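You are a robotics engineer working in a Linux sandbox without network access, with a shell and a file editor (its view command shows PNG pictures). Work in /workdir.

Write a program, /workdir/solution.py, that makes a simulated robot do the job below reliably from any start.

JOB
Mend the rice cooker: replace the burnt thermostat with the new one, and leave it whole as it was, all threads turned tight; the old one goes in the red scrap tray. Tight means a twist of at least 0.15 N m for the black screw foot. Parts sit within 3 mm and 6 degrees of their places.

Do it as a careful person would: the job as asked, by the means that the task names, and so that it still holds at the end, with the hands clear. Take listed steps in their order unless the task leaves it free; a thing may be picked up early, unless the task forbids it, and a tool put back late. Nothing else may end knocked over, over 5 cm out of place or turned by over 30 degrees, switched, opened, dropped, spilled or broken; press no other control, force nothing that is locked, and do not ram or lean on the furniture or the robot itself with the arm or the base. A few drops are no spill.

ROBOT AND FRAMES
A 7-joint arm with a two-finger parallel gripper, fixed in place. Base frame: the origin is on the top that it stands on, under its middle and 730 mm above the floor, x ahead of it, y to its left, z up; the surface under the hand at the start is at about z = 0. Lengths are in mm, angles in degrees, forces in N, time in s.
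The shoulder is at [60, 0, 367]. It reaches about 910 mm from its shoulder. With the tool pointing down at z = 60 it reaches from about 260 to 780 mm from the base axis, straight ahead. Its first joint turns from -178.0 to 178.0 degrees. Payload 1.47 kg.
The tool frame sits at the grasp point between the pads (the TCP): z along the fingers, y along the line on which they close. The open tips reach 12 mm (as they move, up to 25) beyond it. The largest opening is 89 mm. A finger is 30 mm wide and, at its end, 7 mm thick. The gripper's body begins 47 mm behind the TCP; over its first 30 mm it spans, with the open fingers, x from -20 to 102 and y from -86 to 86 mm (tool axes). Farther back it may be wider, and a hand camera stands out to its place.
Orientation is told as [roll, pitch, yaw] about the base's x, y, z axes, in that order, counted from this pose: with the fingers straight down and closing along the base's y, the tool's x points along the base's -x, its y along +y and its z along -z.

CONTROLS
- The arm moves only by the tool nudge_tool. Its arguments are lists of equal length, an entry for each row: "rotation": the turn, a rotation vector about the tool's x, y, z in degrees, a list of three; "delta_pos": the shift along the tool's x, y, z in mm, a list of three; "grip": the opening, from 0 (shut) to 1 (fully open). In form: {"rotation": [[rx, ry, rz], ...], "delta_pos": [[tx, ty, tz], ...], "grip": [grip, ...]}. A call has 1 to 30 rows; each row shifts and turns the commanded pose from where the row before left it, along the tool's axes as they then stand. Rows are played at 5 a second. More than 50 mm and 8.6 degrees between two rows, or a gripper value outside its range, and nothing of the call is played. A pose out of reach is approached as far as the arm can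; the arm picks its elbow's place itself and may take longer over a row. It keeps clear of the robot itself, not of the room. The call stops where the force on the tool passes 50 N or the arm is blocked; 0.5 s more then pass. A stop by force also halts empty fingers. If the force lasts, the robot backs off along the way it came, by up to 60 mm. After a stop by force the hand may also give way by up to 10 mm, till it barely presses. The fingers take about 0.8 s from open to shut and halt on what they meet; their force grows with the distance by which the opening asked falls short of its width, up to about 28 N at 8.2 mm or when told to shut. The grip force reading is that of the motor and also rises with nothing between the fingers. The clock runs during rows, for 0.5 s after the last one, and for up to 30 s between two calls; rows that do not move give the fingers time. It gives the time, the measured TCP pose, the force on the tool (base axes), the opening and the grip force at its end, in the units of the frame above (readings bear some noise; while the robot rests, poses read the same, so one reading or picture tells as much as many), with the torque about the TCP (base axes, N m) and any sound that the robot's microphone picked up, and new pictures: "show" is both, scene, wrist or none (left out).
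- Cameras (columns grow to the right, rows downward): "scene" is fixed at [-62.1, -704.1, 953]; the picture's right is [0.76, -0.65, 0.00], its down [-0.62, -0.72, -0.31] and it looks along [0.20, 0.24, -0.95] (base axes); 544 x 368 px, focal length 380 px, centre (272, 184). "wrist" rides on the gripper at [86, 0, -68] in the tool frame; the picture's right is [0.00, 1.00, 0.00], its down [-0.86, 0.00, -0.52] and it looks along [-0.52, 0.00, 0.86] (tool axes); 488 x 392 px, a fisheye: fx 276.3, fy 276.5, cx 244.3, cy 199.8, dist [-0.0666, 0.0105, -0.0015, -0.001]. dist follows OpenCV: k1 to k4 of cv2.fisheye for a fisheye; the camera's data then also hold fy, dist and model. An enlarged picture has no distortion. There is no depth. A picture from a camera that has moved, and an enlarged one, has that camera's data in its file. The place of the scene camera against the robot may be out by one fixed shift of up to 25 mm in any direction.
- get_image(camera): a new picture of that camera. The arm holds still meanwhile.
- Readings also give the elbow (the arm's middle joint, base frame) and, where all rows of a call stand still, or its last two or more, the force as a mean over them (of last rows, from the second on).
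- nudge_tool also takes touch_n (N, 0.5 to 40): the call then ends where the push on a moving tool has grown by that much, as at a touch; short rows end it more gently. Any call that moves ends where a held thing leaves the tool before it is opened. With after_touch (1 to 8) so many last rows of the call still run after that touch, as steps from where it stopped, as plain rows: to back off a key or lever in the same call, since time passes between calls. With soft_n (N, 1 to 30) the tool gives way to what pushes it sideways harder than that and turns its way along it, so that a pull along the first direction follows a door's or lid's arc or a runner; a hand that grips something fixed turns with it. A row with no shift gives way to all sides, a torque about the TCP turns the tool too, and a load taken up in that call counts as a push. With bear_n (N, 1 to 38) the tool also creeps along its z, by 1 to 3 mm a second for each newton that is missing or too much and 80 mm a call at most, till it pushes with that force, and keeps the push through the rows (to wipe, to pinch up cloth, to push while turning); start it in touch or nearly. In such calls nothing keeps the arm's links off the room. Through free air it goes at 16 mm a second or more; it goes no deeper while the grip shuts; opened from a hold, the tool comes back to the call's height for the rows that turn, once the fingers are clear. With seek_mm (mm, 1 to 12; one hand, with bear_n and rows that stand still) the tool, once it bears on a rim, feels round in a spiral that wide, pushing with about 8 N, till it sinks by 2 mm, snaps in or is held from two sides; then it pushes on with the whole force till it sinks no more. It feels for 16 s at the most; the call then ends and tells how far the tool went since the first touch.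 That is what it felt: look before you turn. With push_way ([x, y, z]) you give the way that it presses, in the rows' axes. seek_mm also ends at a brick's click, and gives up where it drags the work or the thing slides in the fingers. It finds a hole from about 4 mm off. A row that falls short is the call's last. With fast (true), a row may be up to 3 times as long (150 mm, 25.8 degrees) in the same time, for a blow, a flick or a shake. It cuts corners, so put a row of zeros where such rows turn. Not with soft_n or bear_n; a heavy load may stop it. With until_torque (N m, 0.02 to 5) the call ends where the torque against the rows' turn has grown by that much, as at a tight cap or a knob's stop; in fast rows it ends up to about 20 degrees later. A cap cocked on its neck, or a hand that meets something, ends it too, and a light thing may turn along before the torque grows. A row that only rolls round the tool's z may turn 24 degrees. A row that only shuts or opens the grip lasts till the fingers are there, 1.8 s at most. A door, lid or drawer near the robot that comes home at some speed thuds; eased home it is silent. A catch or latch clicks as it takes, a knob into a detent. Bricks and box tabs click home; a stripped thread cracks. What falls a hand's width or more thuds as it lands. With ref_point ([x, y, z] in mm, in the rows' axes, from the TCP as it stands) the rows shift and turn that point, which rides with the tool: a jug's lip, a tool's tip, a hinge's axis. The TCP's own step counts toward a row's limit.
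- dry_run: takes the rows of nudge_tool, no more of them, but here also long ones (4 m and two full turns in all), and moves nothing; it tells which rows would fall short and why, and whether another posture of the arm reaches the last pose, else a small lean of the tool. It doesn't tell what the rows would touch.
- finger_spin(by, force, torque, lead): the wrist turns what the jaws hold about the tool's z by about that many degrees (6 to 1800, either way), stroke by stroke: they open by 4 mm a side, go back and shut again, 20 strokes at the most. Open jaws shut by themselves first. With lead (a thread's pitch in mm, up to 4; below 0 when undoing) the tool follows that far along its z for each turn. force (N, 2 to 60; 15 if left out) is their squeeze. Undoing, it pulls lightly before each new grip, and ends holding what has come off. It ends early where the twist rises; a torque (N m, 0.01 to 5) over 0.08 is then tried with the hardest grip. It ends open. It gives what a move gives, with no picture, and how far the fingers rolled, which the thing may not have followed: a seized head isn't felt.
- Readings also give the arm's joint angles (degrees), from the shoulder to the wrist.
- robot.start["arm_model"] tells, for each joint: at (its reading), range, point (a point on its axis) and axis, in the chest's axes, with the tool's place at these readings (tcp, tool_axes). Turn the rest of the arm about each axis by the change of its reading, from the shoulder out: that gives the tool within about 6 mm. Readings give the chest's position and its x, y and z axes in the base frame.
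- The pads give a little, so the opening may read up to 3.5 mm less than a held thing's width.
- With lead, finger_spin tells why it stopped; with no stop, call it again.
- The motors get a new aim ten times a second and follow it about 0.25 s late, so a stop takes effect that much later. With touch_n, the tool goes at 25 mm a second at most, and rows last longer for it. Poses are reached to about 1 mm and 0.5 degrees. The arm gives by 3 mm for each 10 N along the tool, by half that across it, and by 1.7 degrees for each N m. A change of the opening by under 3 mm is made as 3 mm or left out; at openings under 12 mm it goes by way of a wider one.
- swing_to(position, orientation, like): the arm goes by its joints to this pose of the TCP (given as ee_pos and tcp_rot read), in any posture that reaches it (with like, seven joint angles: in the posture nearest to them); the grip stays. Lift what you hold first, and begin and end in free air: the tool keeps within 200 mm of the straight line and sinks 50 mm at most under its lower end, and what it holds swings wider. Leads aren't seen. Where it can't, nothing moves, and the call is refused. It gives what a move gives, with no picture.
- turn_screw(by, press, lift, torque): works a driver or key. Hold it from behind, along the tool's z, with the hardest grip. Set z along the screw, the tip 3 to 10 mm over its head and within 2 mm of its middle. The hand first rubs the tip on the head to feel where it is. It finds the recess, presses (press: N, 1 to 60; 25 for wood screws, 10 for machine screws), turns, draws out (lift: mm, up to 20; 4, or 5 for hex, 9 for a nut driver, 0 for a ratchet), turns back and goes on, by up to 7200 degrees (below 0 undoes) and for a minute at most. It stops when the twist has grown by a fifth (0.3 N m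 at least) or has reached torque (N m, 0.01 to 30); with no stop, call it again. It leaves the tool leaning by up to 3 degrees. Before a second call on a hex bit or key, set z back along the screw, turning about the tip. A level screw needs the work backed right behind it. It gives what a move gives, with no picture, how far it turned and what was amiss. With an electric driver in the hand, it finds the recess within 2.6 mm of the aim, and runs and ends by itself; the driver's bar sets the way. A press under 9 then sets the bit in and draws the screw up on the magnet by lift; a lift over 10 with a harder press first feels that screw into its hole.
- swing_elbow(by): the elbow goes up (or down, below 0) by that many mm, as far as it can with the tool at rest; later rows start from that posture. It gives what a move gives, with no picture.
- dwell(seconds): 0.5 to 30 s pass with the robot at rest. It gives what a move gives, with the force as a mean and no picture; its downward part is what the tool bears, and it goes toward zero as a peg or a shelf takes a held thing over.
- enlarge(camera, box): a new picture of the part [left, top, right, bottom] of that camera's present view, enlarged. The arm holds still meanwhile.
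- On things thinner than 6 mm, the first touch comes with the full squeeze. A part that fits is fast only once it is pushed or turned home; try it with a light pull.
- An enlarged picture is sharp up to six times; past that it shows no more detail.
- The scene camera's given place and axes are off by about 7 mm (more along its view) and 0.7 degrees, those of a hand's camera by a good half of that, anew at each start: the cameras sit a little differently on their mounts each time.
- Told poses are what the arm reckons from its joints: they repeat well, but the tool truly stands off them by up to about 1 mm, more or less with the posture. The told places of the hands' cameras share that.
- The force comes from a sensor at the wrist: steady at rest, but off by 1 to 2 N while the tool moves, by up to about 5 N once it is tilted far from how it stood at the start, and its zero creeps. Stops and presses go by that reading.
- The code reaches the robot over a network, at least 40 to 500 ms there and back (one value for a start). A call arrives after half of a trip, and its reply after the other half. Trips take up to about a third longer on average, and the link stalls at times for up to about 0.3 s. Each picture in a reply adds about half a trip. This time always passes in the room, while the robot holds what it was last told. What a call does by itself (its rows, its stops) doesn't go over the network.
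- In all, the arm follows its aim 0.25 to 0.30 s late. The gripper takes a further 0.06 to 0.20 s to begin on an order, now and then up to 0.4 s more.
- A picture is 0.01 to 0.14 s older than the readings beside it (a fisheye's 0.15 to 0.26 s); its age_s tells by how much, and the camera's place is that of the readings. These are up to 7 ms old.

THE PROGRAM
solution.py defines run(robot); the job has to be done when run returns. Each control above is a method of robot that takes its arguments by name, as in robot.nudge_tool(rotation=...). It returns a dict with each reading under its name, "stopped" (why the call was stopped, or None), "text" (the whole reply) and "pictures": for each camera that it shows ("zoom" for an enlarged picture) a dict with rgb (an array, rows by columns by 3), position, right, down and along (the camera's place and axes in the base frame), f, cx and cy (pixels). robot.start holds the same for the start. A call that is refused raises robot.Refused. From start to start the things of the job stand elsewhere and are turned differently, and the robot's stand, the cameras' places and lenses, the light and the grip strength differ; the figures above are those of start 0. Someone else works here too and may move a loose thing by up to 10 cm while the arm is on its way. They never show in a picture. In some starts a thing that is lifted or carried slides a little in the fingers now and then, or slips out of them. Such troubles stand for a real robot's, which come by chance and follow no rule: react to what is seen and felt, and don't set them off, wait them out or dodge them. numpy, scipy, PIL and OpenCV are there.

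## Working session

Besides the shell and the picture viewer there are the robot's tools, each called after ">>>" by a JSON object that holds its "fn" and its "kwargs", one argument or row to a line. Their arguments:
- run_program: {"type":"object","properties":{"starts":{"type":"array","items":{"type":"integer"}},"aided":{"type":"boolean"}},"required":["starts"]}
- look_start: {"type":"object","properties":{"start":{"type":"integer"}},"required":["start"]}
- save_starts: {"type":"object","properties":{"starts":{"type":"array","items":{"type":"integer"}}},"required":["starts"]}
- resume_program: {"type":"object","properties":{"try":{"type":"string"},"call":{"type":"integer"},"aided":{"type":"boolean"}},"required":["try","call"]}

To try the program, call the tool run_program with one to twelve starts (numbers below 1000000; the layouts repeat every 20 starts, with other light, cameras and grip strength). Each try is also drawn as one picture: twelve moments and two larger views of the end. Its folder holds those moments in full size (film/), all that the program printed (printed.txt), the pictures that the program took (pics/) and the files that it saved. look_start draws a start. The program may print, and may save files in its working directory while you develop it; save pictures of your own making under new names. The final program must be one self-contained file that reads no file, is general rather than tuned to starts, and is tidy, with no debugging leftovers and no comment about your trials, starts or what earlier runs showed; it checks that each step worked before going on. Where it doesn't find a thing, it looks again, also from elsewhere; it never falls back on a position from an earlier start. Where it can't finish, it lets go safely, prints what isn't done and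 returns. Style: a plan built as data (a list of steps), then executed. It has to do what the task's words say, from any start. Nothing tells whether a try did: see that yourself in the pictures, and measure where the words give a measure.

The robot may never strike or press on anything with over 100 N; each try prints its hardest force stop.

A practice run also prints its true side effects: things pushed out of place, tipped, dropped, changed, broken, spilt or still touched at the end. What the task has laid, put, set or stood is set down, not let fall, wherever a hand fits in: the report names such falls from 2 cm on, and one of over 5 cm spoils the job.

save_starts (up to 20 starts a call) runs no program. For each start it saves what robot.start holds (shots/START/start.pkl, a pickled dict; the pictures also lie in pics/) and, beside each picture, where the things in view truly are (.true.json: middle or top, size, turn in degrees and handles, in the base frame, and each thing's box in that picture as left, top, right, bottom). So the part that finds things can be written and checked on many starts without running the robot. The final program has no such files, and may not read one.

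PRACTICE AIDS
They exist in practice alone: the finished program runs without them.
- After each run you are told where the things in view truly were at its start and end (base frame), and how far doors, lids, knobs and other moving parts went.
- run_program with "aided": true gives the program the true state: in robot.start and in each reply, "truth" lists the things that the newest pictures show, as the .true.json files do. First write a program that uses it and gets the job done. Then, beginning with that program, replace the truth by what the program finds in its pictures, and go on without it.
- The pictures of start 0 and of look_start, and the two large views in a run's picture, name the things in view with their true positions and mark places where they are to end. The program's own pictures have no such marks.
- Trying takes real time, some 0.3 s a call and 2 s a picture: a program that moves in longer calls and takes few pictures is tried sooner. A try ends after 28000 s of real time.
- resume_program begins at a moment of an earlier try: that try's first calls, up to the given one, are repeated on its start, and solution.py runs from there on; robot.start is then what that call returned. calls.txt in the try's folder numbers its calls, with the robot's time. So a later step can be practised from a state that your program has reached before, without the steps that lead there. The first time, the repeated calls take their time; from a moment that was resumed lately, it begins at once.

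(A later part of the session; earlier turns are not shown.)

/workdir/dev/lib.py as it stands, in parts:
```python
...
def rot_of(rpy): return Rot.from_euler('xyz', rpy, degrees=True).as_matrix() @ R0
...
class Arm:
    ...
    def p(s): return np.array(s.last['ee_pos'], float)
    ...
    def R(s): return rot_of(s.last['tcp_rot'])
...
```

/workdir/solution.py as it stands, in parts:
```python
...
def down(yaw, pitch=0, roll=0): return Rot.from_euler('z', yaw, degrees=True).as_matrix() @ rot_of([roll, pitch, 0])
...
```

>>> {"fn": "resume_program", "kwargs": {
  "try": "009_start0",
  "call": 372,
  "aided": true
}}

```text
start 0: the program ran to its end; ended at 700 s after 90 calls; force stops 0; side effects: cooker foot is still touched; picture: runs/010_start0/film.png
truly, at the start (base frame, mm): new thermostat middle [179.0, -780.0, 14.0], turned -49.0 degrees; cream base shell middle [217.0, -380.0, 107.0], turned -90.0 degrees; black screw foot middle [277.0, -380.0, 121.0], turned -90.0 degrees; black screw foot middle [187.0, -432.0, 121.0], turned -90.0 degrees; black screw foot middle [187.0, -328.0, 121.0], turned -90.0 degrees; scrap tray top [276.0, -610.0, 4.0], turned 1.0 degrees
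truly, at the end (base frame, mm): new thermostat middle [216.0, -380.0, 78.0], turned -36.0 degrees; cream base shell middle [217.0, -381.0, 107.0], turned -90.0 degrees; black screw foot middle [277.0, -380.0, 122.0], turned 116.0 degrees; black screw foot middle [151.0, -601.0, 10.0], turned 134.0 degrees; black screw foot middle [90.0, -570.0, 10.0], turned 144.0 degrees; burnt thermostat middle [276.0, -611.0, 18.0], turned -90.0 degrees; scrap tray top [276.0, -610.0, 4.0], turned 0.0 degrees; red scrap tray middle [276.0, -610.0, 13.0], turned 0.0 degrees; rice cooker leaflet middle [501.0, -554.0, 133.0], turned -95.0 degrees; black round capacitor middle [309.0, -102.0, 22.0], turned -90.0 degrees; green round capacitor middle [201.0, -102.0, 25.0], turned 90.0 degrees; large brown capacitor middle [255.0, -34.0, 32.0], turned 0.0 degrees; yellow block capacitor middle [309.0, -34.0, 22.0], turned 0.0 degrees; small teal transformer middle [201.0, -34.0, 22.0], turned -90.0 degrees
z 0.39 w 27.2 [(82.0, 122.0)] None
  yaw -42.4 Tz 0.28 w 27.6 [(82.0, 122.0)] None
  yaw -47.5 Tz 0.41 w 27.9 [(82.0, 122.0)] None
  yaw -52.7 Tz 0.33 w 27.9 [(82.0, 122.0)] None
  yaw -57.6 Tz 0.15 w 27.9 [(82.0, 122.0)] None
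undo
  yaw -54.4 Tz -0.34 w 27.9 [(82.0, 122.0)] None
  yaw -50.4 Tz -0.26 w 27.9 [(82.0, 122.0)] None
  yaw -46.2 Tz -0.2 w 27.9 [(82.0, 122.0)] None
  yaw -42.0 Tz -0.05 w 27.6 [(82.0, 122.0)] None
  yaw -38.0 Tz -0.04 w 27.2 [(82.0, 122.0)] None
  yaw -33.9 Tz 0.03 w 26.4 [(82.0, 122.0)] None
  yaw -30.5 Tz -0.38 w 26.8 [(82.0, 122.0)] None
  yaw -26.5 Tz -0.24 w 26.8 [(85.0, 122.0)] None
  yaw -22.6 Tz -0.24 w 26.8 [(89.0, 122.0)] None
  yaw -18.5 Tz -0.12 w 26.8 [(93.0, 122.0)] None
nudge_tool  t 666.1 p [277.6, -380.5, 138.1] r [-0.1, -0.2, -18.4] F [0.2, 0.3, -0.1] T [-0.05, 0.04, -0.01] w 39.5 gf 0.0 stop 
nudge_tool spin t 667.8 p [276.8, -380.5, 138.5] r [-0.1, 0.2, 82.8] F [0.1, 0.2, -0.2] T [-0.05, 0.03, 0.0] w 39.5 gf 0.0 stop 
[(93.0, 122.0)]
finger_spin  t 680.2 p [277.2, -380.8, 138.5] r [-0.3, 0.2, 70.6] F [0.3, 0.2, -0.1] T [-0.04, 0.05, 0.0] w 41.6 gf 0.1 stop the twist at the wrist rose to the torque asked for
      | fingers rolled: 1.0
      | strokes: 2
1.6
gripper_force: 0.1
joint angles: [-3.1, 24.7, -55.7, 133.9, 35.4, 36.6, 23.6]
elbow: [206.9, -51.2, 620.9]
chest position: [0.1, 0.0, 367.0]
chest axes: [[1.0, 0.0, 0.0], [0.0, 1.0, 0.0], [0.0, 0.0, 1.0]]
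fingers rolled: 1.0
strokes: 2
stopped: the twist at the wrist rose to the torque asked for
dict_keys(['stopped', 'text', 't', 'ee_pos', 'tcp_rot', 'ft_force', 'mean force', 'wrist_torque', 'grip_width', 'gripper_force', 'joint angles', 'elbow', 'chest position', 'chest axes', 'fingers rolled', 'strokes', 'truth', 'pictures'])
[(92.0, 122.0)]
nudge_tool  t 682.2 p [277.2, -380.8, 138.5] r [-0.4, 0.2, 70.5] F [0.3, 0.0, 0.0] T [0.0, 0.04, -0.02] w 26.8 gf 28.0 stop 
[(92.0, 122.0)]
undo
  yaw 72.2 Tz -0.13 w 26.8 [(94.0, 122.0)] None
  yaw 74.0 Tz -0.04 w 26.8 [(96.0, 122.0)] None
  yaw 76.2 Tz -0.17 w 26.8 [(98.0, 122.0)] None
  yaw 78.2 Tz -0.16 w 26.8 [(100.0, 122.0)] None
  yaw 80.3 Tz -0.1 w 26.8 [(102.0, 122.0)] None
  yaw 82.2 Tz -0.06 w 26.8 [(104.0, 122.0)] None
  yaw 84.2 Tz 0.05 w 26.8 [(106.0, 122.0)] None
  yaw 86.4 Tz -0.03 w 26.8 [(108.0, 122.0)] None
  yaw 88.3 Tz -0.02 w 26.8 [(110.0, 122.0)] None
  yaw 90.5 Tz -0.02 w 26.8 [(112.0, 122.0)] None
  yaw 92.5 Tz -0.01 w 26.8 [(114.0, 122.0)] None
  yaw 94.4 Tz 0.01 w 26.8 [(116.0, 122.0)] None
```

```bash
cd /workdir; d=$(ls -d runs/* | tail -1); cat $d/printed.txt | cut -c1-330
```

```text
[(92.0, 122.0)]
nudge_tool spin t 622.5 p [278.0, -379.9, 139.0] r [-0.2, 0.2, 32.3] F [1.6, 2.4, 1.0] T [-0.08, 0.0, 0.02] w 26.4 gf 28.0 stop 
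[(146.0, 122.0)]
  yaw 27.3 Tz -0.02 w 26.4 [(141.0, 122.0)] None
  yaw 22.4 Tz -0.01 w 26.4 [(136.0, 122.0)] None
  yaw 17.2 Tz 0.0 w 26.4 [(131.0, 122.0)] None
  yaw 12.4 Tz -0.02 w 26.8 [(126.0, 122.0)] None
  yaw 7.1 Tz 0.02 w 26.4 [(121.0, 122.0)] None
  yaw 2.1 Tz 0.03 w 26.8 [(115.0, 122.0)] None
  yaw -2.9 Tz -0.02 w 26.8 [(110.0, 122.0)] None
  yaw -8.0 Tz -0.02 w 26.8 [(105.0, 122.0)] None
  yaw -12.9 Tz -0.07 w 26.8 [(100.0, 122.0)] None
  yaw -17.6 Tz 0.22 w 26.4 [(96.0, 122.0)] None
  yaw -22.5 Tz 0.2 w 26.4 [(91.0, 122.0)] None
  yaw -27.3 Tz 0.45 w 26.4 [(87.0, 122.0)] None
  yaw -32.1 Tz 0.53 w 26.4 [(84.0, 122.0)] None
  yaw -37.4 Tz 0.39 w 27.2 [(82.0, 122.0)] None
  yaw -42.4 Tz 0.28 w 27.6 [(82.0, 122.0)] None
  yaw -47.5 Tz 0.41 w 27.9 [(82.0, 122.0)] None
  yaw -52.7 Tz 0.33 w 27.9 [(82.0, 122.0)] None
  yaw -57.6 Tz 0.15 w 27.9 [(82.0, 122.0)] None
undo
  yaw -54.4 Tz -0.34 w 27.9 [(82.0, 122.0)] None
  yaw -50.4 Tz -0.26 w 27.9 [(82.0, 122.0)] None
  yaw -46.2 Tz -0.2 w 27.9 [(82.0, 122.0)] None
  yaw -42.0 Tz -0.05 w 27.6 [(82.0, 122.0)] None
  yaw -38.0 Tz -0.04 w 27.2 [(82.0, 122.0)] None
  yaw -33.9 Tz 0.03 w 26.4 [(82.0, 122.0)] None
  yaw -30.5 Tz -0.38 w 26.8 [(82.0, 122.0)] None
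  yaw -26.5 Tz -0.24 w 26.8 [(85.0, 122.0)] None
  yaw -22.6 Tz -0.24 w 26.8 [(89.0, 122.0)] None
  yaw -18.5 Tz -0.12 w 26.8 [(93.0, 122.0)] None
nudge_tool  t 666.1 p [277.6, -380.5, 138.1] r [-0.1, -0.2, -18.4] F [0.2, 0.3, -0.1] T [-0.05, 0.04, -0.01] w 39.5 gf 0.0 stop 
nudge_tool spin t 667.8 p [276.8, -380.5, 138.5] r [-0.1, 0.2, 82.8] F [0.1, 0.2, -0.2] T [-0.05, 0.03, 0.0] w 39.5 gf 0.0 stop 
[(93.0, 122.0)]
finger_spin  t 680.2 p [277.2, -380.8, 138.5] r [-0.3, 0.2, 70.6] F [0.3, 0.2, -0.1] T [-0.04, 0.05, 0.0] w 41.6 gf 0.1 stop the twist at the wrist rose to the torque asked for
      | fingers rolled: 1.0
      | strokes: 2
1.6
gripper_force: 0.1
joint angles: [-3.1, 24.7, -55.7, 133.9, 35.4, 36.6, 23.6]
elbow: [206.9, -51.2, 620.9]
chest position: [0.1, 0.0, 367.0]
chest axes: [[1.0, 0.0, 0.0], [0.0, 1.0, 0.0], [0.0, 0.0, 1.0]]
fingers rolled: 1.0
strokes: 2
stopped: the twist at the wrist rose to the torque asked for
dict_keys(['stopped', 'text', 't', 'ee_pos', 'tcp_rot', 'ft_force', 'mean force', 'wrist_torque', 'grip_width', 'gripper_force', 'joint angles', 'elbow', 'chest position', 'chest axes', 'fingers rolled', 'strokes', 'truth', 'pictures'])
[(92.0, 122.0)]
nudge_tool  t 682.2 p [277.2, -380.8, 138.5] r [-0.4, 0.2, 70.5] F [0.3, 0.0, 0.0] T [0.0, 0.04, -0.02] w 26.8 gf 28.0 stop 
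[(92.0, 122.0)]
undo
  yaw 72.2 Tz -0.13 w 26.8 [(94.0, 122.0)] None
  yaw 74.0 Tz -0.04 w 26.8 [(96.0, 122.0)] None
  yaw 76.2 Tz -0.17 w 26.8 [(98.0, 122.0)] None
  yaw 78.2 Tz -0.16 w 26.8 [(100.0, 122.0)] None
  yaw 80.3 Tz -0.1 w 26.8 [(102.0, 122.0)] None
  yaw 82.2 Tz -0.06 w 26.8 [(104.0, 122.0)] None
  yaw 84.2 Tz 0.05 w 26.8 [(106.0, 122.0)] None
  yaw 86.4 Tz -0.03 w 26.8 [(108.0, 122.0)] None
  yaw 88.3 Tz -0.02 w 26.8 [(110.0, 122.0)] None
  yaw 90.5 Tz -0.02 w 26.8 [(112.0, 122.0)] None
  yaw 92.5 Tz -0.01 w 26.8 [(114.0, 122.0)] None
  yaw 94.4 Tz 0.01 w 26.8 [(116.0, 122.0)] None
```

```bash
cd /workdir; python3 - <<'EOF'
import json,pickle,sys
sys.path.insert(0,'dev')
from lib import *
np.set_printoptions(precision=3,suppress=True,linewidth=200)
for s in range(20):
    d=pickle.load(open(f'shots/{s}/start.pkl','rb')); w=d['pictures']['wrist']; R=rot_of(d['tcp_rot'])
    t={x['name']:x for c in('scene','wrist') for x in json.load(open(f'shots/{s}/pics/000_{c}.true.json'))['things']}
    C=np.array(t['cream base shell']['centre'][:2]); y=math.radians(t['cream base shell']['yaw']); M=np.array([[math.cos(y),math.sin(y)],[-math.sin(y),math.cos(y)]])
    f=lambda p:(M@(np.array(p[:2])-C)).round()
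    print(s,(R.T@(np.array(w['position'])-d['ee_pos'])).round(1),R.T@np.array(w['along']),w['f'],w['dist'][0],w['rgb'].shape[:2],d['grip_width'],'base',f([60,0]),'new',f(t['new thermostat']['centre']),'tray',f(t['scrap tray']['top']))
EOF
python3 -c "
from PIL import Image
ims=[Image.open(f'/workdir/shots/{s}/pics/000_wrist.png').resize((366,294)) for s in range(20)]
M=Image.new('RGB',(366*5,294*4))
for i,im in enumerate(ims): M.paste(im,((i%5)*366,(i//5)*294))
M.save('/tmp/m.png')"
```

```text
0 [ 85.6   0.1 -67.8] [-0.518 -0.001  0.856] 276.3 -0.0666 (392, 488) 88.7 base [-380. -157.] new [400. -38.] tray [230.  59.]
1 [ 85.7   0.1 -67.7] [-0.517  0.001  0.856] 276.3 -0.0666 (392, 488) 88.9 base [-420. -217.] new [ 239. -160.] tray [344. -74.]
2 [ 85.6   0.4 -68.1] [-0.518 -0.001  0.856] 276.3 -0.0666 (392, 488) 88.8 base [-230. -207.] new [124. 144.] tray [361. -36.]
3 [ 85.6   0.2 -67.7] [-0.516 -0.001  0.857] 276.3 -0.0666 (392, 488) 88.8 base [-387. -225.] new [183. -62.] tray [258.  49.]
4 [ 85.9   0.3 -67.6] [-0.517  0.002  0.856] 276.3 -0.0666 (392, 488) 88.8 base [-330. -207.] new [ 248. -133.] tray [213.  13.]
5 [ 85.5   0.2 -68. ] [-0.517  0.001  0.856] 276.3 -0.0666 (392, 488) 88.8 base [-280. -157.] new [274. -26.] tray [ 155. -137.]
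6 [ 85.4   0.1 -67.8] [-0.517  0.     0.856] 276.3 -0.0666 (392, 488) 88.9 base [-380. -207.] new [ 135. -137.] tray [ 342. -160.]
7 [ 85.5   0.4 -67.7] [-0.517 -0.001  0.856] 276.3 -0.0666 (392, 488) 89.0 base [-380. -157.] new [170.  54.] tray [ 277. -113.]
8 [ 85.3   0.1 -67.7] [-0.516  0.     0.857] 276.3 -0.0666 (392, 488) 88.9 base [-280. -157.] new [195.  65.] tray [ 204. -126.]
9 [ 85.6   0.2 -67.7] [-0.516  0.002  0.856] 276.3 -0.0666 (392, 488) 88.7 base [-330. -207.] new [ 332. -155.] tray [ 182. -101.]
10 [ 85.7   0.1 -67.8] [-0.516 -0.     0.856] 276.3 -0.0666 (392, 488) 88.8 base [-420. -217.] new [ 203. -115.] tray [197.  10.]
11 [ 85.7   0.3 -67.7] [-0.518  0.     0.855] 276.3 -0.0666 (392, 488) 88.8 base [ 528. -225.] new [275. -22.] tray [145. 101.]
12 [ 85.5   0.1 -67.7] [-0.518  0.     0.855] 276.3 -0.0666 (392, 488) 88.8 base [-237. -175.] new [178. -23.] tray [ 218. -153.]
13 [ 85.7   0.3 -67.5] [-0.517  0.     0.856] 276.3 -0.0666 (392, 488) 88.8 base [-470. -267.] new [  71. -174.] tray [ 188. -165.]
14 [ 85.4   0.2 -67.6] [-0.517  0.001  0.856] 276.3 -0.0666 (392, 488) 88.8 base [-380. -207.] new [ 162. -189.] tray [187. -20.]
15 [ 85.5   0.3 -67.7] [-0.518 -0.001  0.856] 276.3 -0.0666 (392, 488) 88.8 base [-370. -267.] new [ 201. -120.] tray [256.  24.]
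16 [ 85.6   0.1 -67.6] [-0.516  0.     0.857] 276.3 -0.0666 (392, 488) 88.8 base [-280. -157.] new [ 268. -104.] tray [177.  15.]
17 [ 85.4   0.4 -67.7] [-0.518 -0.001  0.855] 276.3 -0.0666 (392, 488) 88.8 base [-380. -207.] new [ 286. -205.] tray [156.  88.]
18 [ 85.8   0.1 -67.7] [-0.517  0.     0.856] 276.3 -0.0666 (392, 488) 88.8 base [-230. -207.] new [ 186. -203.] tray [311. -29.]
19 [ 85.7   0.2 -67.6] [-0.519 -0.     0.855] 276.3 -0.0666 (392, 488) 88.9 base [-438. -175.] new [ 342. -110.] tray [ 148. -126.]
```

View /tmp/m.png

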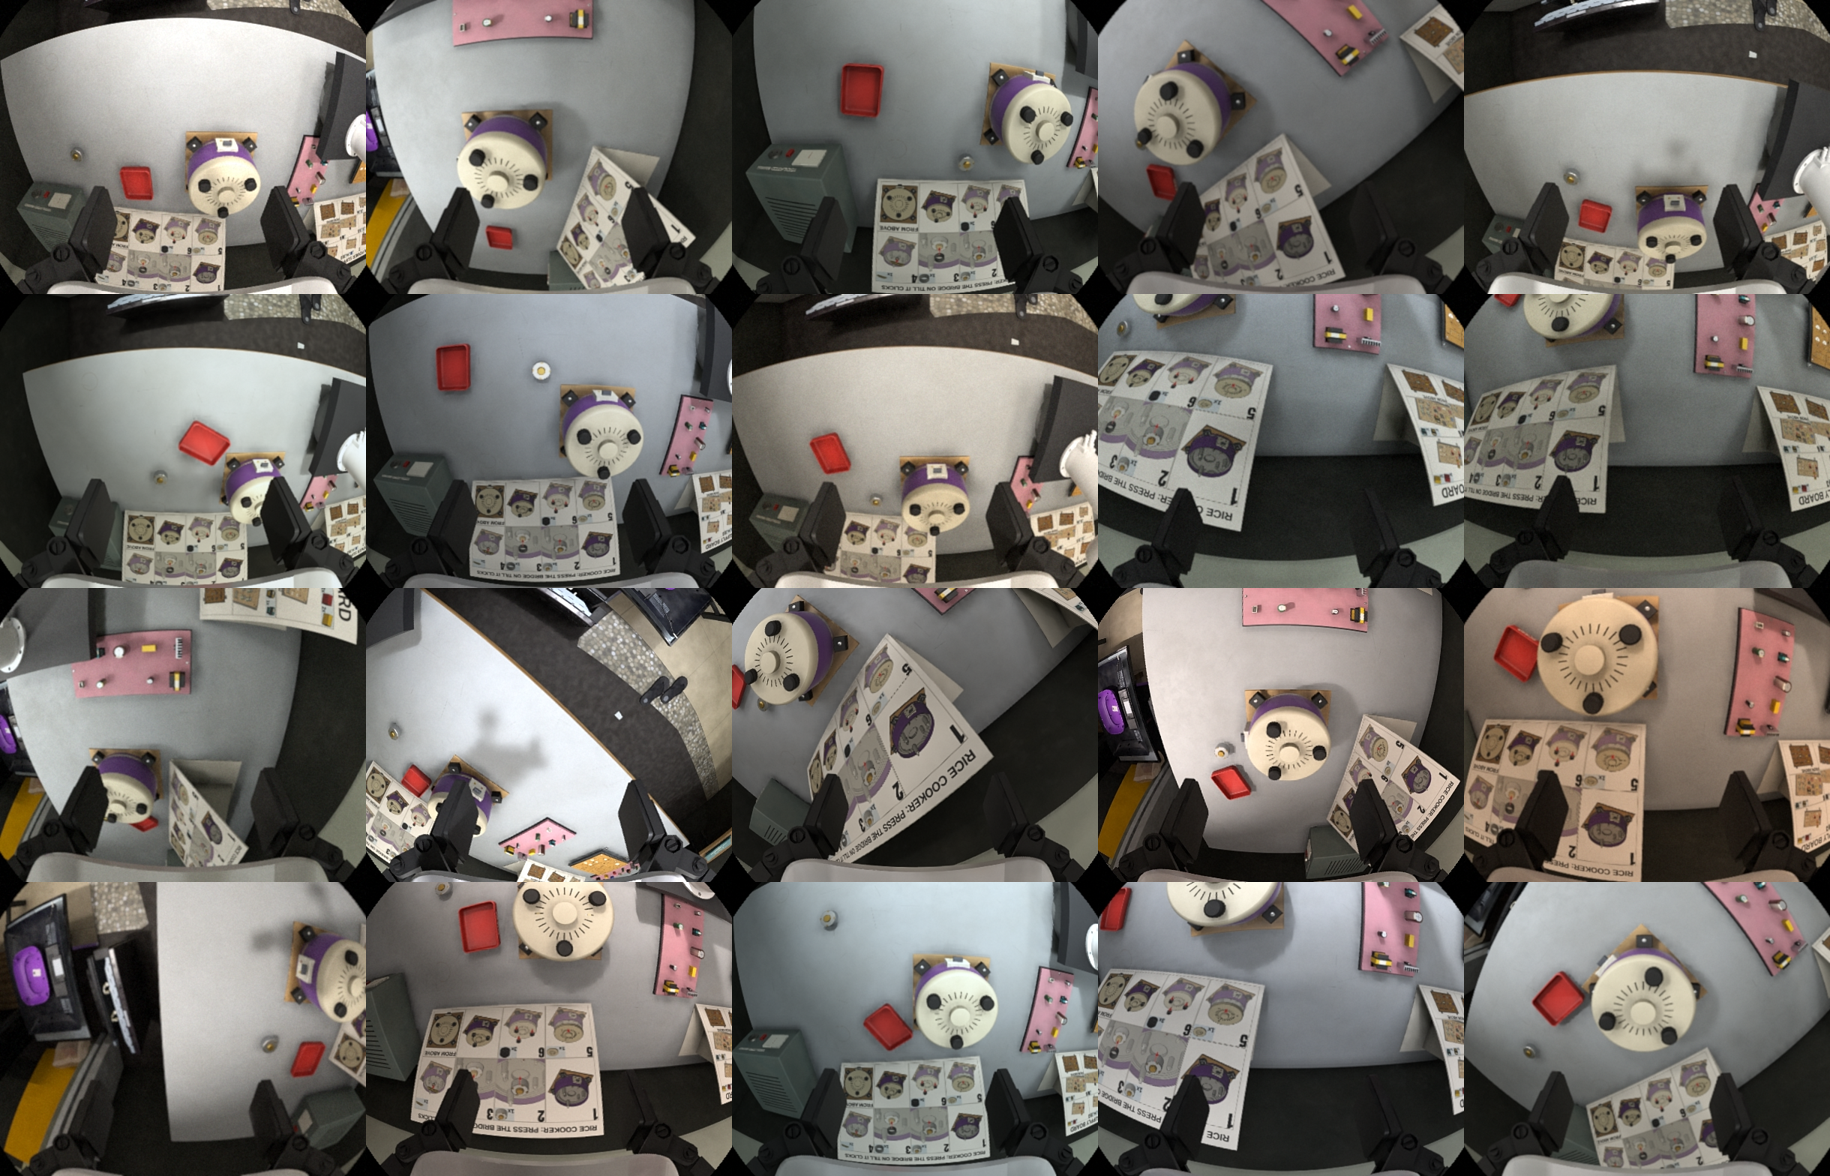

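```bash
mkdir -p /workdir/src; cd /workdir; cat > src/10_view.py <<'EOF'
# ---------------------------------------------------------------- geometry


def turn(axis, degrees):
    return Rotation.from_euler(axis, degrees, degrees=True).as_matrix()


def heading(degrees):
    return np.array([math.cos(math.radians(degrees)), math.sin(math.radians(degrees)), 0.0])


def wrap(angle, period=360.0):
    return (angle + period / 2) % period - period / 2


def at(xy, z):
    return np.array([xy[0], xy[1], z], float)


def apart(a, b):
    return math.hypot(a[0] - b[0], a[1] - b[1])


def sample(image, uv):
    """Bilinear look-up at an array of pixel places."""
    flat = np.clip(uv.reshape(-1, 2), -1e4, 1e4).astype(np.float32)
    count = len(flat)
    flat = np.concatenate([flat, np.zeros((-count % 1024, 2), np.float32)]).reshape(-1, 1024, 2)
    out = cv2.remap(image, flat, None, cv2.INTER_LINEAR, borderMode=cv2.BORDER_REPLICATE)
    return out.reshape(flat.shape[0] * 1024, -1)[:count].reshape(uv.shape[:-1] + image.shape[2:])


class Lens:
    """A camera at one place: maps base-frame points to pixels."""

    def __init__(self, data, size, mount=None):
        self.told_place = np.array(data["position"], float)
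        self.told_axes = np.array([data["right"], data["down"], data["along"]], float).T
        self.focal = np.array([data["f"], data.get("fy", data["f"])])
        self.centre = np.array([data["cx"], data["cy"]]) - 0.5
        self.dist = data.get("dist") if data.get("model") == "fisheye" else None
        self.size = np.array(size)
        self.remount(np.zeros(6) if mount is None else mount)

    def remount(self, mount):
        """Corrects the told pose by a shift (mm) and a turn (degrees) in the camera's axes."""
        self.place = self.told_place + self.told_axes @ mount[:3]
        self.axes = self.told_axes @ Rotation.from_rotvec(mount[3:], degrees=True).as_matrix()

    def project(self, points):
        q = (points - self.place) @ self.axes
        if self.dist is None:
            scale = 1 / np.maximum(q[..., 2], 1e-3)
        else:
            off = np.maximum(np.hypot(q[..., 0], q[..., 1]), 1e-9)
            angle = np.minimum(np.arctan2(off, q[..., 2]), 1.5)
            scale = angle * np.polyval([*self.dist[::-1], 1], angle ** 2) / off
        return q[..., :2] * scale[..., None] * self.focal + self.centre

    def inside(self, uv, rim=2):
        ok = np.all((uv > rim) & (uv < self.size - 1 - rim), axis=-1)
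        if self.dist is not None:
            ok &= np.linalg.norm(uv - self.centre, axis=-1) < FISHEYE_RADIUS
        return ok

    def pixels_per_mm(self, point):
        return self.focal[0] / np.linalg.norm(point - self.place)


class View(Lens):
    """A picture with its camera; `blind` is where the hand covers it."""

    def __init__(self, picture, mount=None, hand=()):
        self.rgb = np.asarray(picture["rgb"], np.float32)[..., :3]
        super().__init__(picture, self.rgb.shape[1::-1], mount)
        self.blind = np.zeros(self.rgb.shape[:2], np.uint8)
        for corners in hand:
            outline = cv2.convexHull(np.clip(self.project(corners), -4000, 4000).astype(np.int32))
            cv2.fillConvexPoly(self.blind, outline, 255)
        self.smooth = cv2.GaussianBlur(self.rgb, (0, 0), 1.0)

    def sees(self, uv):
        return self.inside(uv) & (sample(self.blind, uv) == 0)

    def flatten(self, grid):
        """The colours of a grid of base-frame points, and which of them are in sight."""
        uv = self.project(grid)
        return sample(self.smooth, uv), self.sees(uv)


def plane(centre, half, step, z):
    """A level grid of points, indexed [x, y]."""
    line = np.arange(-half, half + step / 2, step)
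    x, y = np.meshgrid(centre[0] + line, centre[1] + line, indexing="ij")
    return np.dstack([x, y, np.full_like(x, z, float)])


def peaks(score, count, spacing):
    """Indices of the highest well-separated local maxima."""
    top = score == ndimage.maximum_filter(score, size=2 * int(spacing) + 1)
    found = np.argwhere(top & (score > 0))
    return [tuple(i) for i in found[np.argsort(-score[tuple(found.T)])[:count]]]


def cooker_guesses(view):
    """Places where a picture shows a pale disc with three dark feet: (match, place, yaw), best first."""
    step = 4.0
    grid = plane((0, 0), 900, step, FOOT_SEAT + 8)
    colour, seen = view.flatten(grid)
    grey = np.where(seen, np.sqrt(colour[..., :2].mean(-1)), 8).astype(np.float32)
    patch = plane((0, 0), 84, step, 0)
    disc = (np.linalg.norm(patch, axis=-1) < 82).astype(np.float32)
    count = disc.sum()
    mean = cv2.filter2D(grey, -1, disc) / count
    spread = np.sqrt(np.maximum(cv2.filter2D(grey * grey, -1, disc) / count - mean ** 2, 0)) + 0.3
    matches = []
    for yaw in range(0, 120, 6):
        feet = np.min([np.linalg.norm(patch - STUD_CIRCLE * heading(yaw + k), axis=-1) for k in (0, 120, 240)], 0)
        mask = np.clip((feet - 14) / step + 0.5, 0, 1)
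        mask = (mask - mask[disc > 0].mean()) / mask[disc > 0].std() * disc
        matches.append(cv2.filter2D(grey, -1, mask.astype(np.float32)) / count / spread)
    best = np.max(matches, 0) * seen * (mean > np.percentile(grey[seen], 40))
    return [(best[i], grid[i][:2], 6.0 * np.argmax([m[i] for m in matches])) for i in peaks(best, 3, 20)]
EOF
cat > src/00_head.py <<'EOF'
import math
import cv2
import numpy as np
from scipy import ndimage
from scipy.optimize import least_squares
from scipy.spatial.transform import Rotation
FISHEYE_RADIUS = 262
FOOT_SEAT = 112.0
STUD_CIRCLE = 60.0
EOF
cat > dev/t_cooker.py <<'EOF'
import json,pickle
exec(open('src/00_head.py').read()); exec(open('src/10_view.py').read())
for s in range(20):
    d=pickle.load(open(f'shots/{s}/start.pkl','rb'))
    t={x['name']:x for c in('scene','wrist') for x in json.load(open(f'shots/{s}/pics/000_{c}.true.json'))['things']}
    C=t['cream base shell']
    for cam in ('scene','wrist'):
        g=cooker_guesses(View(d['pictures'][cam]))
        print(s if cam=='scene' else '',cam,[(round(float(m),2),round(apart(p,C['centre'])),round(wrap(y-C['yaw']-90,120))) for m,p,y in g],end=' ')
    print()
EOF
python3 dev/t_cooker.py; python3 -c "
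import pickle; print(pickle.load(open('shots/0/start.pkl','rb'))['pictures']['wrist'].keys())"
```

```text
0 scene [(0.72, 26, 0), (0.44, 323, 54), (0.37, 226, 12)]  wrist [(0.69, 4, 0), (0.46, 616, 54), (0.39, 585, -60)] 
1 scene [(0.75, 5, 0), (0.42, 356, 42), (0.35, 424, -18)]  wrist [(0.71, 3, 0), (0.33, 216, 30), (0.29, 394, -30)] 
2 scene [(0.65, 7, 0), (0.38, 542, 18), (0.38, 227, -18)]  wrist [(0.69, 8, 0), (0.41, 584, -60), (0.39, 358, 24)] 
3 scene [(0.72, 13, -3), (0.44, 211, 9), (0.33, 211, 15)]  wrist [(0.67, 5, 3), (0.43, 478, 45), (0.32, 300, 9)] 
4 scene [(0.78, 13, 0), (0.44, 360, 54), (0.39, 423, -6)]  wrist [(0.66, 7, 0), (0.38, 238, 54), (0.33, 458, 18)] 
5 scene [(0.75, 12, 0), (0.46, 320, 54), (0.37, 259, -18)]  wrist [(0.41, 595, -60), (0.38, 213, -60), (0.35, 526, 0)] 
6 scene [(0.45, 8, 0), (0.41, 306, -54), (0.37, 113, -60)]  wrist [(0.74, 3, 0), (0.43, 542, -60), (0.4, 660, 30)] 
7 scene [(0.77, 7, 0), (0.44, 281, -36), (0.35, 301, -48)]  wrist [(0.69, 1, 0), (0.39, 207, 54), (0.38, 352, -30)] 
8 scene [(0.76, 17, 0), (0.44, 293, 42), (0.35, 355, 42)]  wrist [(0.4, 453, -30), (0.38, 439, -60), (0.32, 347, 36)] 
9 scene [(0.77, 30, 0), (0.35, 239, -54), (0.34, 407, 48)]  wrist [(0.37, 326, 12), (0.34, 229, 36), (0.33, 485, -60)] 
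10 scene [(0.74, 9, 0), (0.41, 268, 48), (0.38, 187, 12)]  wrist [(0.41, 51, -60), (0.36, 73, 54), (0.34, 523, -24)] 
11 scene [(0.75, 13, -3), (0.39, 233, 15), (0.36, 444, 51)]  wrist [(0.38, 269, -27), (0.37, 620, 21), (0.37, 395, -51)] 
12 scene [(0.71, 14, -3), (0.38, 173, 21), (0.37, 457, -57)]  wrist [(0.66, 6, 3), (0.32, 198, 9), (0.31, 203, 45)] 
13 scene [(0.76, 5, 0), (0.34, 243, 54), (0.33, 255, -12)]  wrist [(0.73, 2, 0), (0.45, 593, -24), (0.34, 663, -60)] 
14 scene [(0.74, 9, 0), (0.45, 302, 54), (0.38, 243, 6)]  wrist [(0.72, 8, 0), (0.41, 623, -60), (0.37, 243, 42)] 
15 scene [(0.73, 22, 0), (0.42, 127, -48), (0.38, 263, -60)]  wrist [(0.48, 61, -54), (0.37, 206, 42), (0.29, 384, 24)] 
16 scene [(0.76, 5, 0), (0.43, 261, 12), (0.42, 276, -36)]  wrist [(0.48, 8, 0), (0.38, 532, -54), (0.37, 360, 6)] 
17 scene [(0.66, 13, 0), (0.38, 256, 42), (0.38, 279, -60)]  wrist [(0.73, 5, 0), (0.5, 637, -30), (0.4, 542, -60)] 
18 scene [(0.75, 11, 0), (0.39, 275, -24), (0.36, 308, -54)]  wrist [(0.37, 619, 48), (0.35, 693, -60), (0.31, 317, -24)] 
19 scene [(0.68, 11, -3), (0.42, 251, -21), (0.41, 356, -51)]  wrist [(0.7, 7, -3), (0.39, 293, 27), (0.29, 360, -57)] 
dict_keys(['position', 'right', 'down', 'along', 'f', 'cx', 'cy', 'fy', 'dist', 'model', 'age_s', 'rgb'])
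```

```bash
cd /workdir; cat > src/30_arm.py <<'EOF'
# ---------------------------------------------------------------- the arm


class Trouble(Exception):
    """A step went wrong in a way that another attempt may mend."""


class Lost(Trouble):
    """The part is no longer in the fingers."""


def attitude(face, tilt=0.0):
    """Tool axes with the camera side toward `face` and the fingers leaning `tilt` that way."""
    return turn("z", face) @ turn("y", -tilt) @ np.diag([1.0, -1.0, -1.0])


def bearing(point):
    return math.degrees(math.atan2(point[1] - SHOULDER[1], point[0] - SHOULDER[0]))


def fingertip(opening):
    """How far the tips reach past the TCP; the finger links swing them forward as they shut."""
    return math.sqrt(55.0 ** 2 - (opening / 2 - 8.9) ** 2) - 30.0


def reachable(point, face, tilt=0.0):
    """Whether the arm gets there with some stretch and some wrist roll to spare."""
    along = attitude(face, tilt)[:, 2]
    to_shoulder = SHOULDER - (point - WRIST_TO_TCP * along)
    ahead = to_shoulder @ along
    aside = np.linalg.norm(to_shoulder - ahead * along) - WRIST_OFFSET
    return (math.hypot(ahead, aside) < ARM_LENGTH and apart(point, SHOULDER) > NEAREST
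            and abs(wrap(bearing(point) - face)) < ROLL_RANGE)


def hand_boxes(opening):
    """The fingers, their links and the gripper's body as boxes (low, high) in the tool frame."""
    inner, tip = opening / 2 - 0.8, fingertip(opening)
    side = [([-16.5, inner, tip - 16], [16.5, inner + 9.5, tip + 1]),
            ([-16.5, inner, tip - 42], [16.5, inner + 16, tip - 12]),
            ([-19, inner, tip - 62], [19, inner + 34, tip - 36]),
            ([-20, 0, -75], [20, inner + 42, tip - 56])]
    mirrored = [([low[0], -high[1], low[2]], [high[0], -low[1], high[2]]) for low, high in side]
    return side + mirrored + [([-20, -86, -100], [42, 86, -47])]


def corners(low, high):
    return np.array(list(itertools.product(*zip(low, high))), float)


class Arm:
    """Moves the tool between base-frame poses and watches what it holds."""

    def __init__(self, robot):
        self.robot = robot
        self.now = robot.start
        self.opening = FULL_OPENING
        self.held = None
        self.mount = np.zeros(6)
        self.resync()

    @property
    def place(self):
        return np.array(self.now["ee_pos"], float)

    @property
    def axes(self):
        return Rotation.from_euler("xyz", self.now["tcp_rot"], degrees=True).as_matrix() @ attitude(180)

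    @property
    def roll(self):
        return self.now["joint angles"][6]

    @property
    def face(self):
        side = self.aim_axes[:, 1]
        return math.degrees(math.atan2(side[0], -side[1]))

    @property
    def tilt(self):
        return math.degrees(math.asin(self.aim_axes[2, 0]))

    @property
    def push(self):
        """The upward force on the tool."""
        return self.now.get("mean force", self.now["ft_force"])[2]

    def resync(self):
        self.aim, self.aim_axes = self.place, self.axes

    def grips(self, width):
        return self.now["gripper_force"] > 6 and -4.5 < self.now["grip_width"] - width < 2.5

    def play(self, poses, **options):
        """Runs through (place, axes) poses, a row each. Returns why it ended early, or None."""
        for first in range(0, len(poses), 30):
            turns, shifts = [], []
            for place, axes in poses[first:first + 30]:
                turns.append(Rotation.from_matrix(self.aim_axes.T @ axes).as_rotvec(degrees=True).round(5).tolist())
                shifts.append((self.aim_axes.T @ (place - self.aim)).round(5).tolist())
                self.aim, self.aim_axes = np.array(place, float), axes
            grip = [min(1.0, self.opening / FULL_OPENING)] * len(turns)
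            self.now = self.robot.nudge_tool(rotation=turns, delta_pos=shifts, grip=grip, **options)
            ended = self.now["stopped"] or ("out of reach" if "out of reach" in self.now["text"] else None)
            if ended:
                self.resync()
            if self.held and (not self.grips(self.held) or "left the tool" in (ended or "")):
                self.held = None
                raise Lost("it slipped out of the fingers")
            if ended:
                return ended
        return None

    def rest(self, rows=2):
        self.play([(self.aim, self.aim_axes)] * rows)

    def path(self, place, face, tilt, pace):
        """Poses along the straight way there, bent round the robot's own column."""
        start, axes = self.aim, self.aim_axes
        face0, tilt0 = self.face, self.tilt
        level0 = bearing(start) - self.roll
        face0 = level0 + wrap(face0 - level0)
        swing = bearing(start) + wrap(bearing(place) - bearing(start))
        face1 = swing + wrap(face - swing)
        askew = Rotation.from_matrix(attitude(face0, tilt0).T @ axes).as_rotvec()
        fine = np.linspace(start, place, 61)
        out = fine[:, :2] - SHOULDER[:2]
        radius = np.linalg.norm(out, axis=1)
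        least = min(NEAREST + 40, radius[0], radius[-1])
        fine[:, :2] = SHOULDER[:2] + out * (np.maximum(radius, least) / radius)[:, None]
        run = np.concatenate([[0], np.cumsum(np.linalg.norm(np.diff(fine, axis=0), axis=1) + 1e-9)])
        rows = max(1, math.ceil(run[-1] / pace), math.ceil((math.hypot(face1 - face0, tilt - tilt0) + 1) / 8))
        poses = []
        for k in np.arange(1, rows + 1) / rows:
            point = np.array([np.interp(k * run[-1], run, fine[:, i]) for i in range(3)])
            lean = Rotation.from_rotvec(askew * (1 - k)).as_matrix()
            poses.append((point, attitude(face0 + k * (face1 - face0), tilt0 + k * (tilt - tilt0)) @ lean))
        return poses

    def go(self, place, face=None, tilt=None, pace=40.0, wait=0):
        """A move through free air."""
        face, tilt = self.face if face is None else face, self.tilt if tilt is None else tilt
        poses = self.path(np.array(place, float), face, tilt, pace)
        ended = self.play(poses + poses[-1:] * wait)
        if ended:
            raise Trouble(f"the arm didn't get there ({ended})")

    def settle(self, place, face, tilt=0.0, within=0.45):
        """Goes there and works off what the joints' play leaves over."""
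        self.go(place, face, tilt, pace=25.0, wait=1)
        for _ in range(4):
            skew = Rotation.from_matrix(self.axes.T @ attitude(face, tilt)).magnitude()
            if apart(self.place, place) < within and abs(self.place[2] - place[2]) < 1 and skew < 0.009:
                break
            self.resync()
            self.go(place, face, tilt, wait=1)

    def rise(self, z):
        if self.aim[2] < z - 1:
            self.go(at(self.aim, z))

    def travel(self, place, face, tilt=0.0, height=TRAVEL_HEIGHT, wait=0):
        """Up, across and down."""
        height = max(height, place[2])
        self.rise(height)
        self.go(at(place, height), face, tilt, wait=wait * (height == place[2]))
        if height > place[2]:
            self.go(place, wait=wait)

    def shift(self, by, pace=40.0, wait=0, **options):
        rows = max(1, math.ceil(np.linalg.norm(by) / pace))
        poses = [(self.aim + np.array(by) * k / rows, self.aim_axes) for k in range(1, rows + 1)]
        return self.play(poses + poses[-1:] * wait, **options)

    def lower(self, z, force=3.0, pace=2.0):
        """Sinks toward that height; tells whether it touched something on the way."""
        return self.shift([0, 0, min(z - self.aim[2], -0.1)], pace, touch_n=force) is not None

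    def spin(self, degrees, sink=0.0, **options):
        """Rolls about the fingers' axis; positive is clockwise seen from above."""
        rows = max(1, math.ceil(abs(degrees) / 23.9))
        return self.play([(self.aim - [0, 0, sink * k / rows], self.aim_axes @ turn("z", degrees * k / rows))
                          for k in range(1, rows + 1)], **options)

    def jaws(self, opening):
        self.held, self.opening = None, opening
        self.rest(1)

    def clasp(self, width):
        """Shuts the fingers on a part; tells whether they hold something of that width."""
        self.jaws(max(0.0, width - 12))
        if not self.grips(width):
            self.rest(2)
        if self.grips(width):
            self.held = width
        return self.held is not None

    def lift_elbow(self):
        """Brings the elbow back over the arm's plane, where wrist rolls have swung it out."""
        if abs(self.now["joint angles"][2]) > 20:
            self.now = self.robot.swing_elbow(by=200)
            self.resync()

    def wrist_lens(self):
        data = self.robot.start["pictures"]["wrist"]
        start = Rotation.from_euler("xyz", self.robot.start["tcp_rot"], degrees=True).as_matrix() @ attitude(180)
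        since = self.axes @ start.T
        moved = {key: since @ np.array(data[key]) for key in ("right", "down", "along")}
        moved["position"] = self.place + since @ (np.array(data["position"]) - self.robot.start["ee_pos"])
        return Lens({**data, **moved}, data["rgb"].shape[1::-1], self.mount)

    def view(self, picture):
        hand = [self.place + corners(*box) @ self.axes.T for box in hand_boxes(self.now["grip_width"])]
        return View(picture, self.mount, hand)

    def look(self):
        return self.view(self.robot.get_image(camera="wrist")["pictures"]["wrist"])

    def look_at(self, point, radius):
        """An enlarged picture of what lies within that radius of the point."""
        lens = self.wrist_lens()
        half = float(np.clip(radius * lens.pixels_per_mm(point), 42, 170))
        middle = np.clip(lens.project(point), half, lens.size - half)
        box = [int(v) for v in (*(middle - half), *(middle + half))]
        return self.view(self.robot.enlarge(camera="wrist", box=box)["pictures"]["zoom"])
EOF
cat > src/00_head.py <<'EOF'
import itertools
import math

import cv2
import numpy as np
from scipy import ndimage
from scipy.optimize import least_squares
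from scipy.spatial.transform import Rotation

# The robot (mm, degrees).
SHOULDER = np.array([60.0, 0.0, 367.0])
ARM_LENGTH = 632.0      # shoulder to wrist, short of a full stretch
WRIST_OFFSET = 76.0     # from the wrist's bend to the tool's axis
WRIST_TO_TCP = 247.0
NEAREST = 215.0         # least distance of the TCP from the first joint's axis
ROLL_RANGE = 155.0
FULL_OPENING = 88.7
FISHEYE_RADIUS = 262
TRAVEL_HEIGHT = 180.0
SURVEY_HEIGHT = 330.0

FOOT_SEAT = 112.0
STUD_CIRCLE = 60.0

EOF
cat > dev/e2.py <<'EOF'
import pickle
def run(robot):
    arm = Arm(robot)
    saved=[]
    orig=arm.view
    def view(p):
        saved.append((p,{k:v for k,v in arm.now.items() if k!='pictures'})); return orig(p)
    arm.view=view
    C=[t for t in robot.start['truth'] if 'shell' in t['name']][0]
    m,c,yaw=cooker_guesses(View(robot.start['pictures']['scene']))[0]
    print(m,c,yaw,C, arm.now['joint angles'])
    arm.rise(SURVEY_HEIGHT)
    az=bearing(c)
    if arm.roll>0: faces=[az-120,az,az+120]
    else: faces=[az+120,az,az-120]
    for i,f in enumerate(faces):
        arm.go(at(c,SURVEY_HEIGHT)+20*heading(f),f,0,wait=2)
        if i==0:
            t0=arm.now['t']; arm.lift_elbow(); print('elbow',arm.now['t']-t0,arm.now['joint angles'],arm.now['text'][-150:]); arm.rest()
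        print(arm.aim-arm.place,arm.now['joint angles'])
        arm.look(); arm.look_at(at(c,112),115)
    for f in faces[::-1]:
        arm.go(at(c,185),f,0,wait=2)
        print(arm.aim-arm.place,arm.now['joint angles'])
        arm.look_at(at(c,112),85)
    for d in (-1,1):
        p=SHOULDER*[1,1,0]+430*heading(az+d*35)+[0,0,SURVEY_HEIGHT]
        arm.rise(SURVEY_HEIGHT)
        arm.go(p,az+d*35+d*100,0,wait=2); arm.look()
        print(arm.aim-arm.place,arm.now['joint angles'])
    pickle.dump((saved,robot.start),open('survey.pkl','wb'))
EOF
cat src/00_head.py src/10_view.py src/30_arm.py dev/e2.py > solution.py
```

```text
(no output)
```

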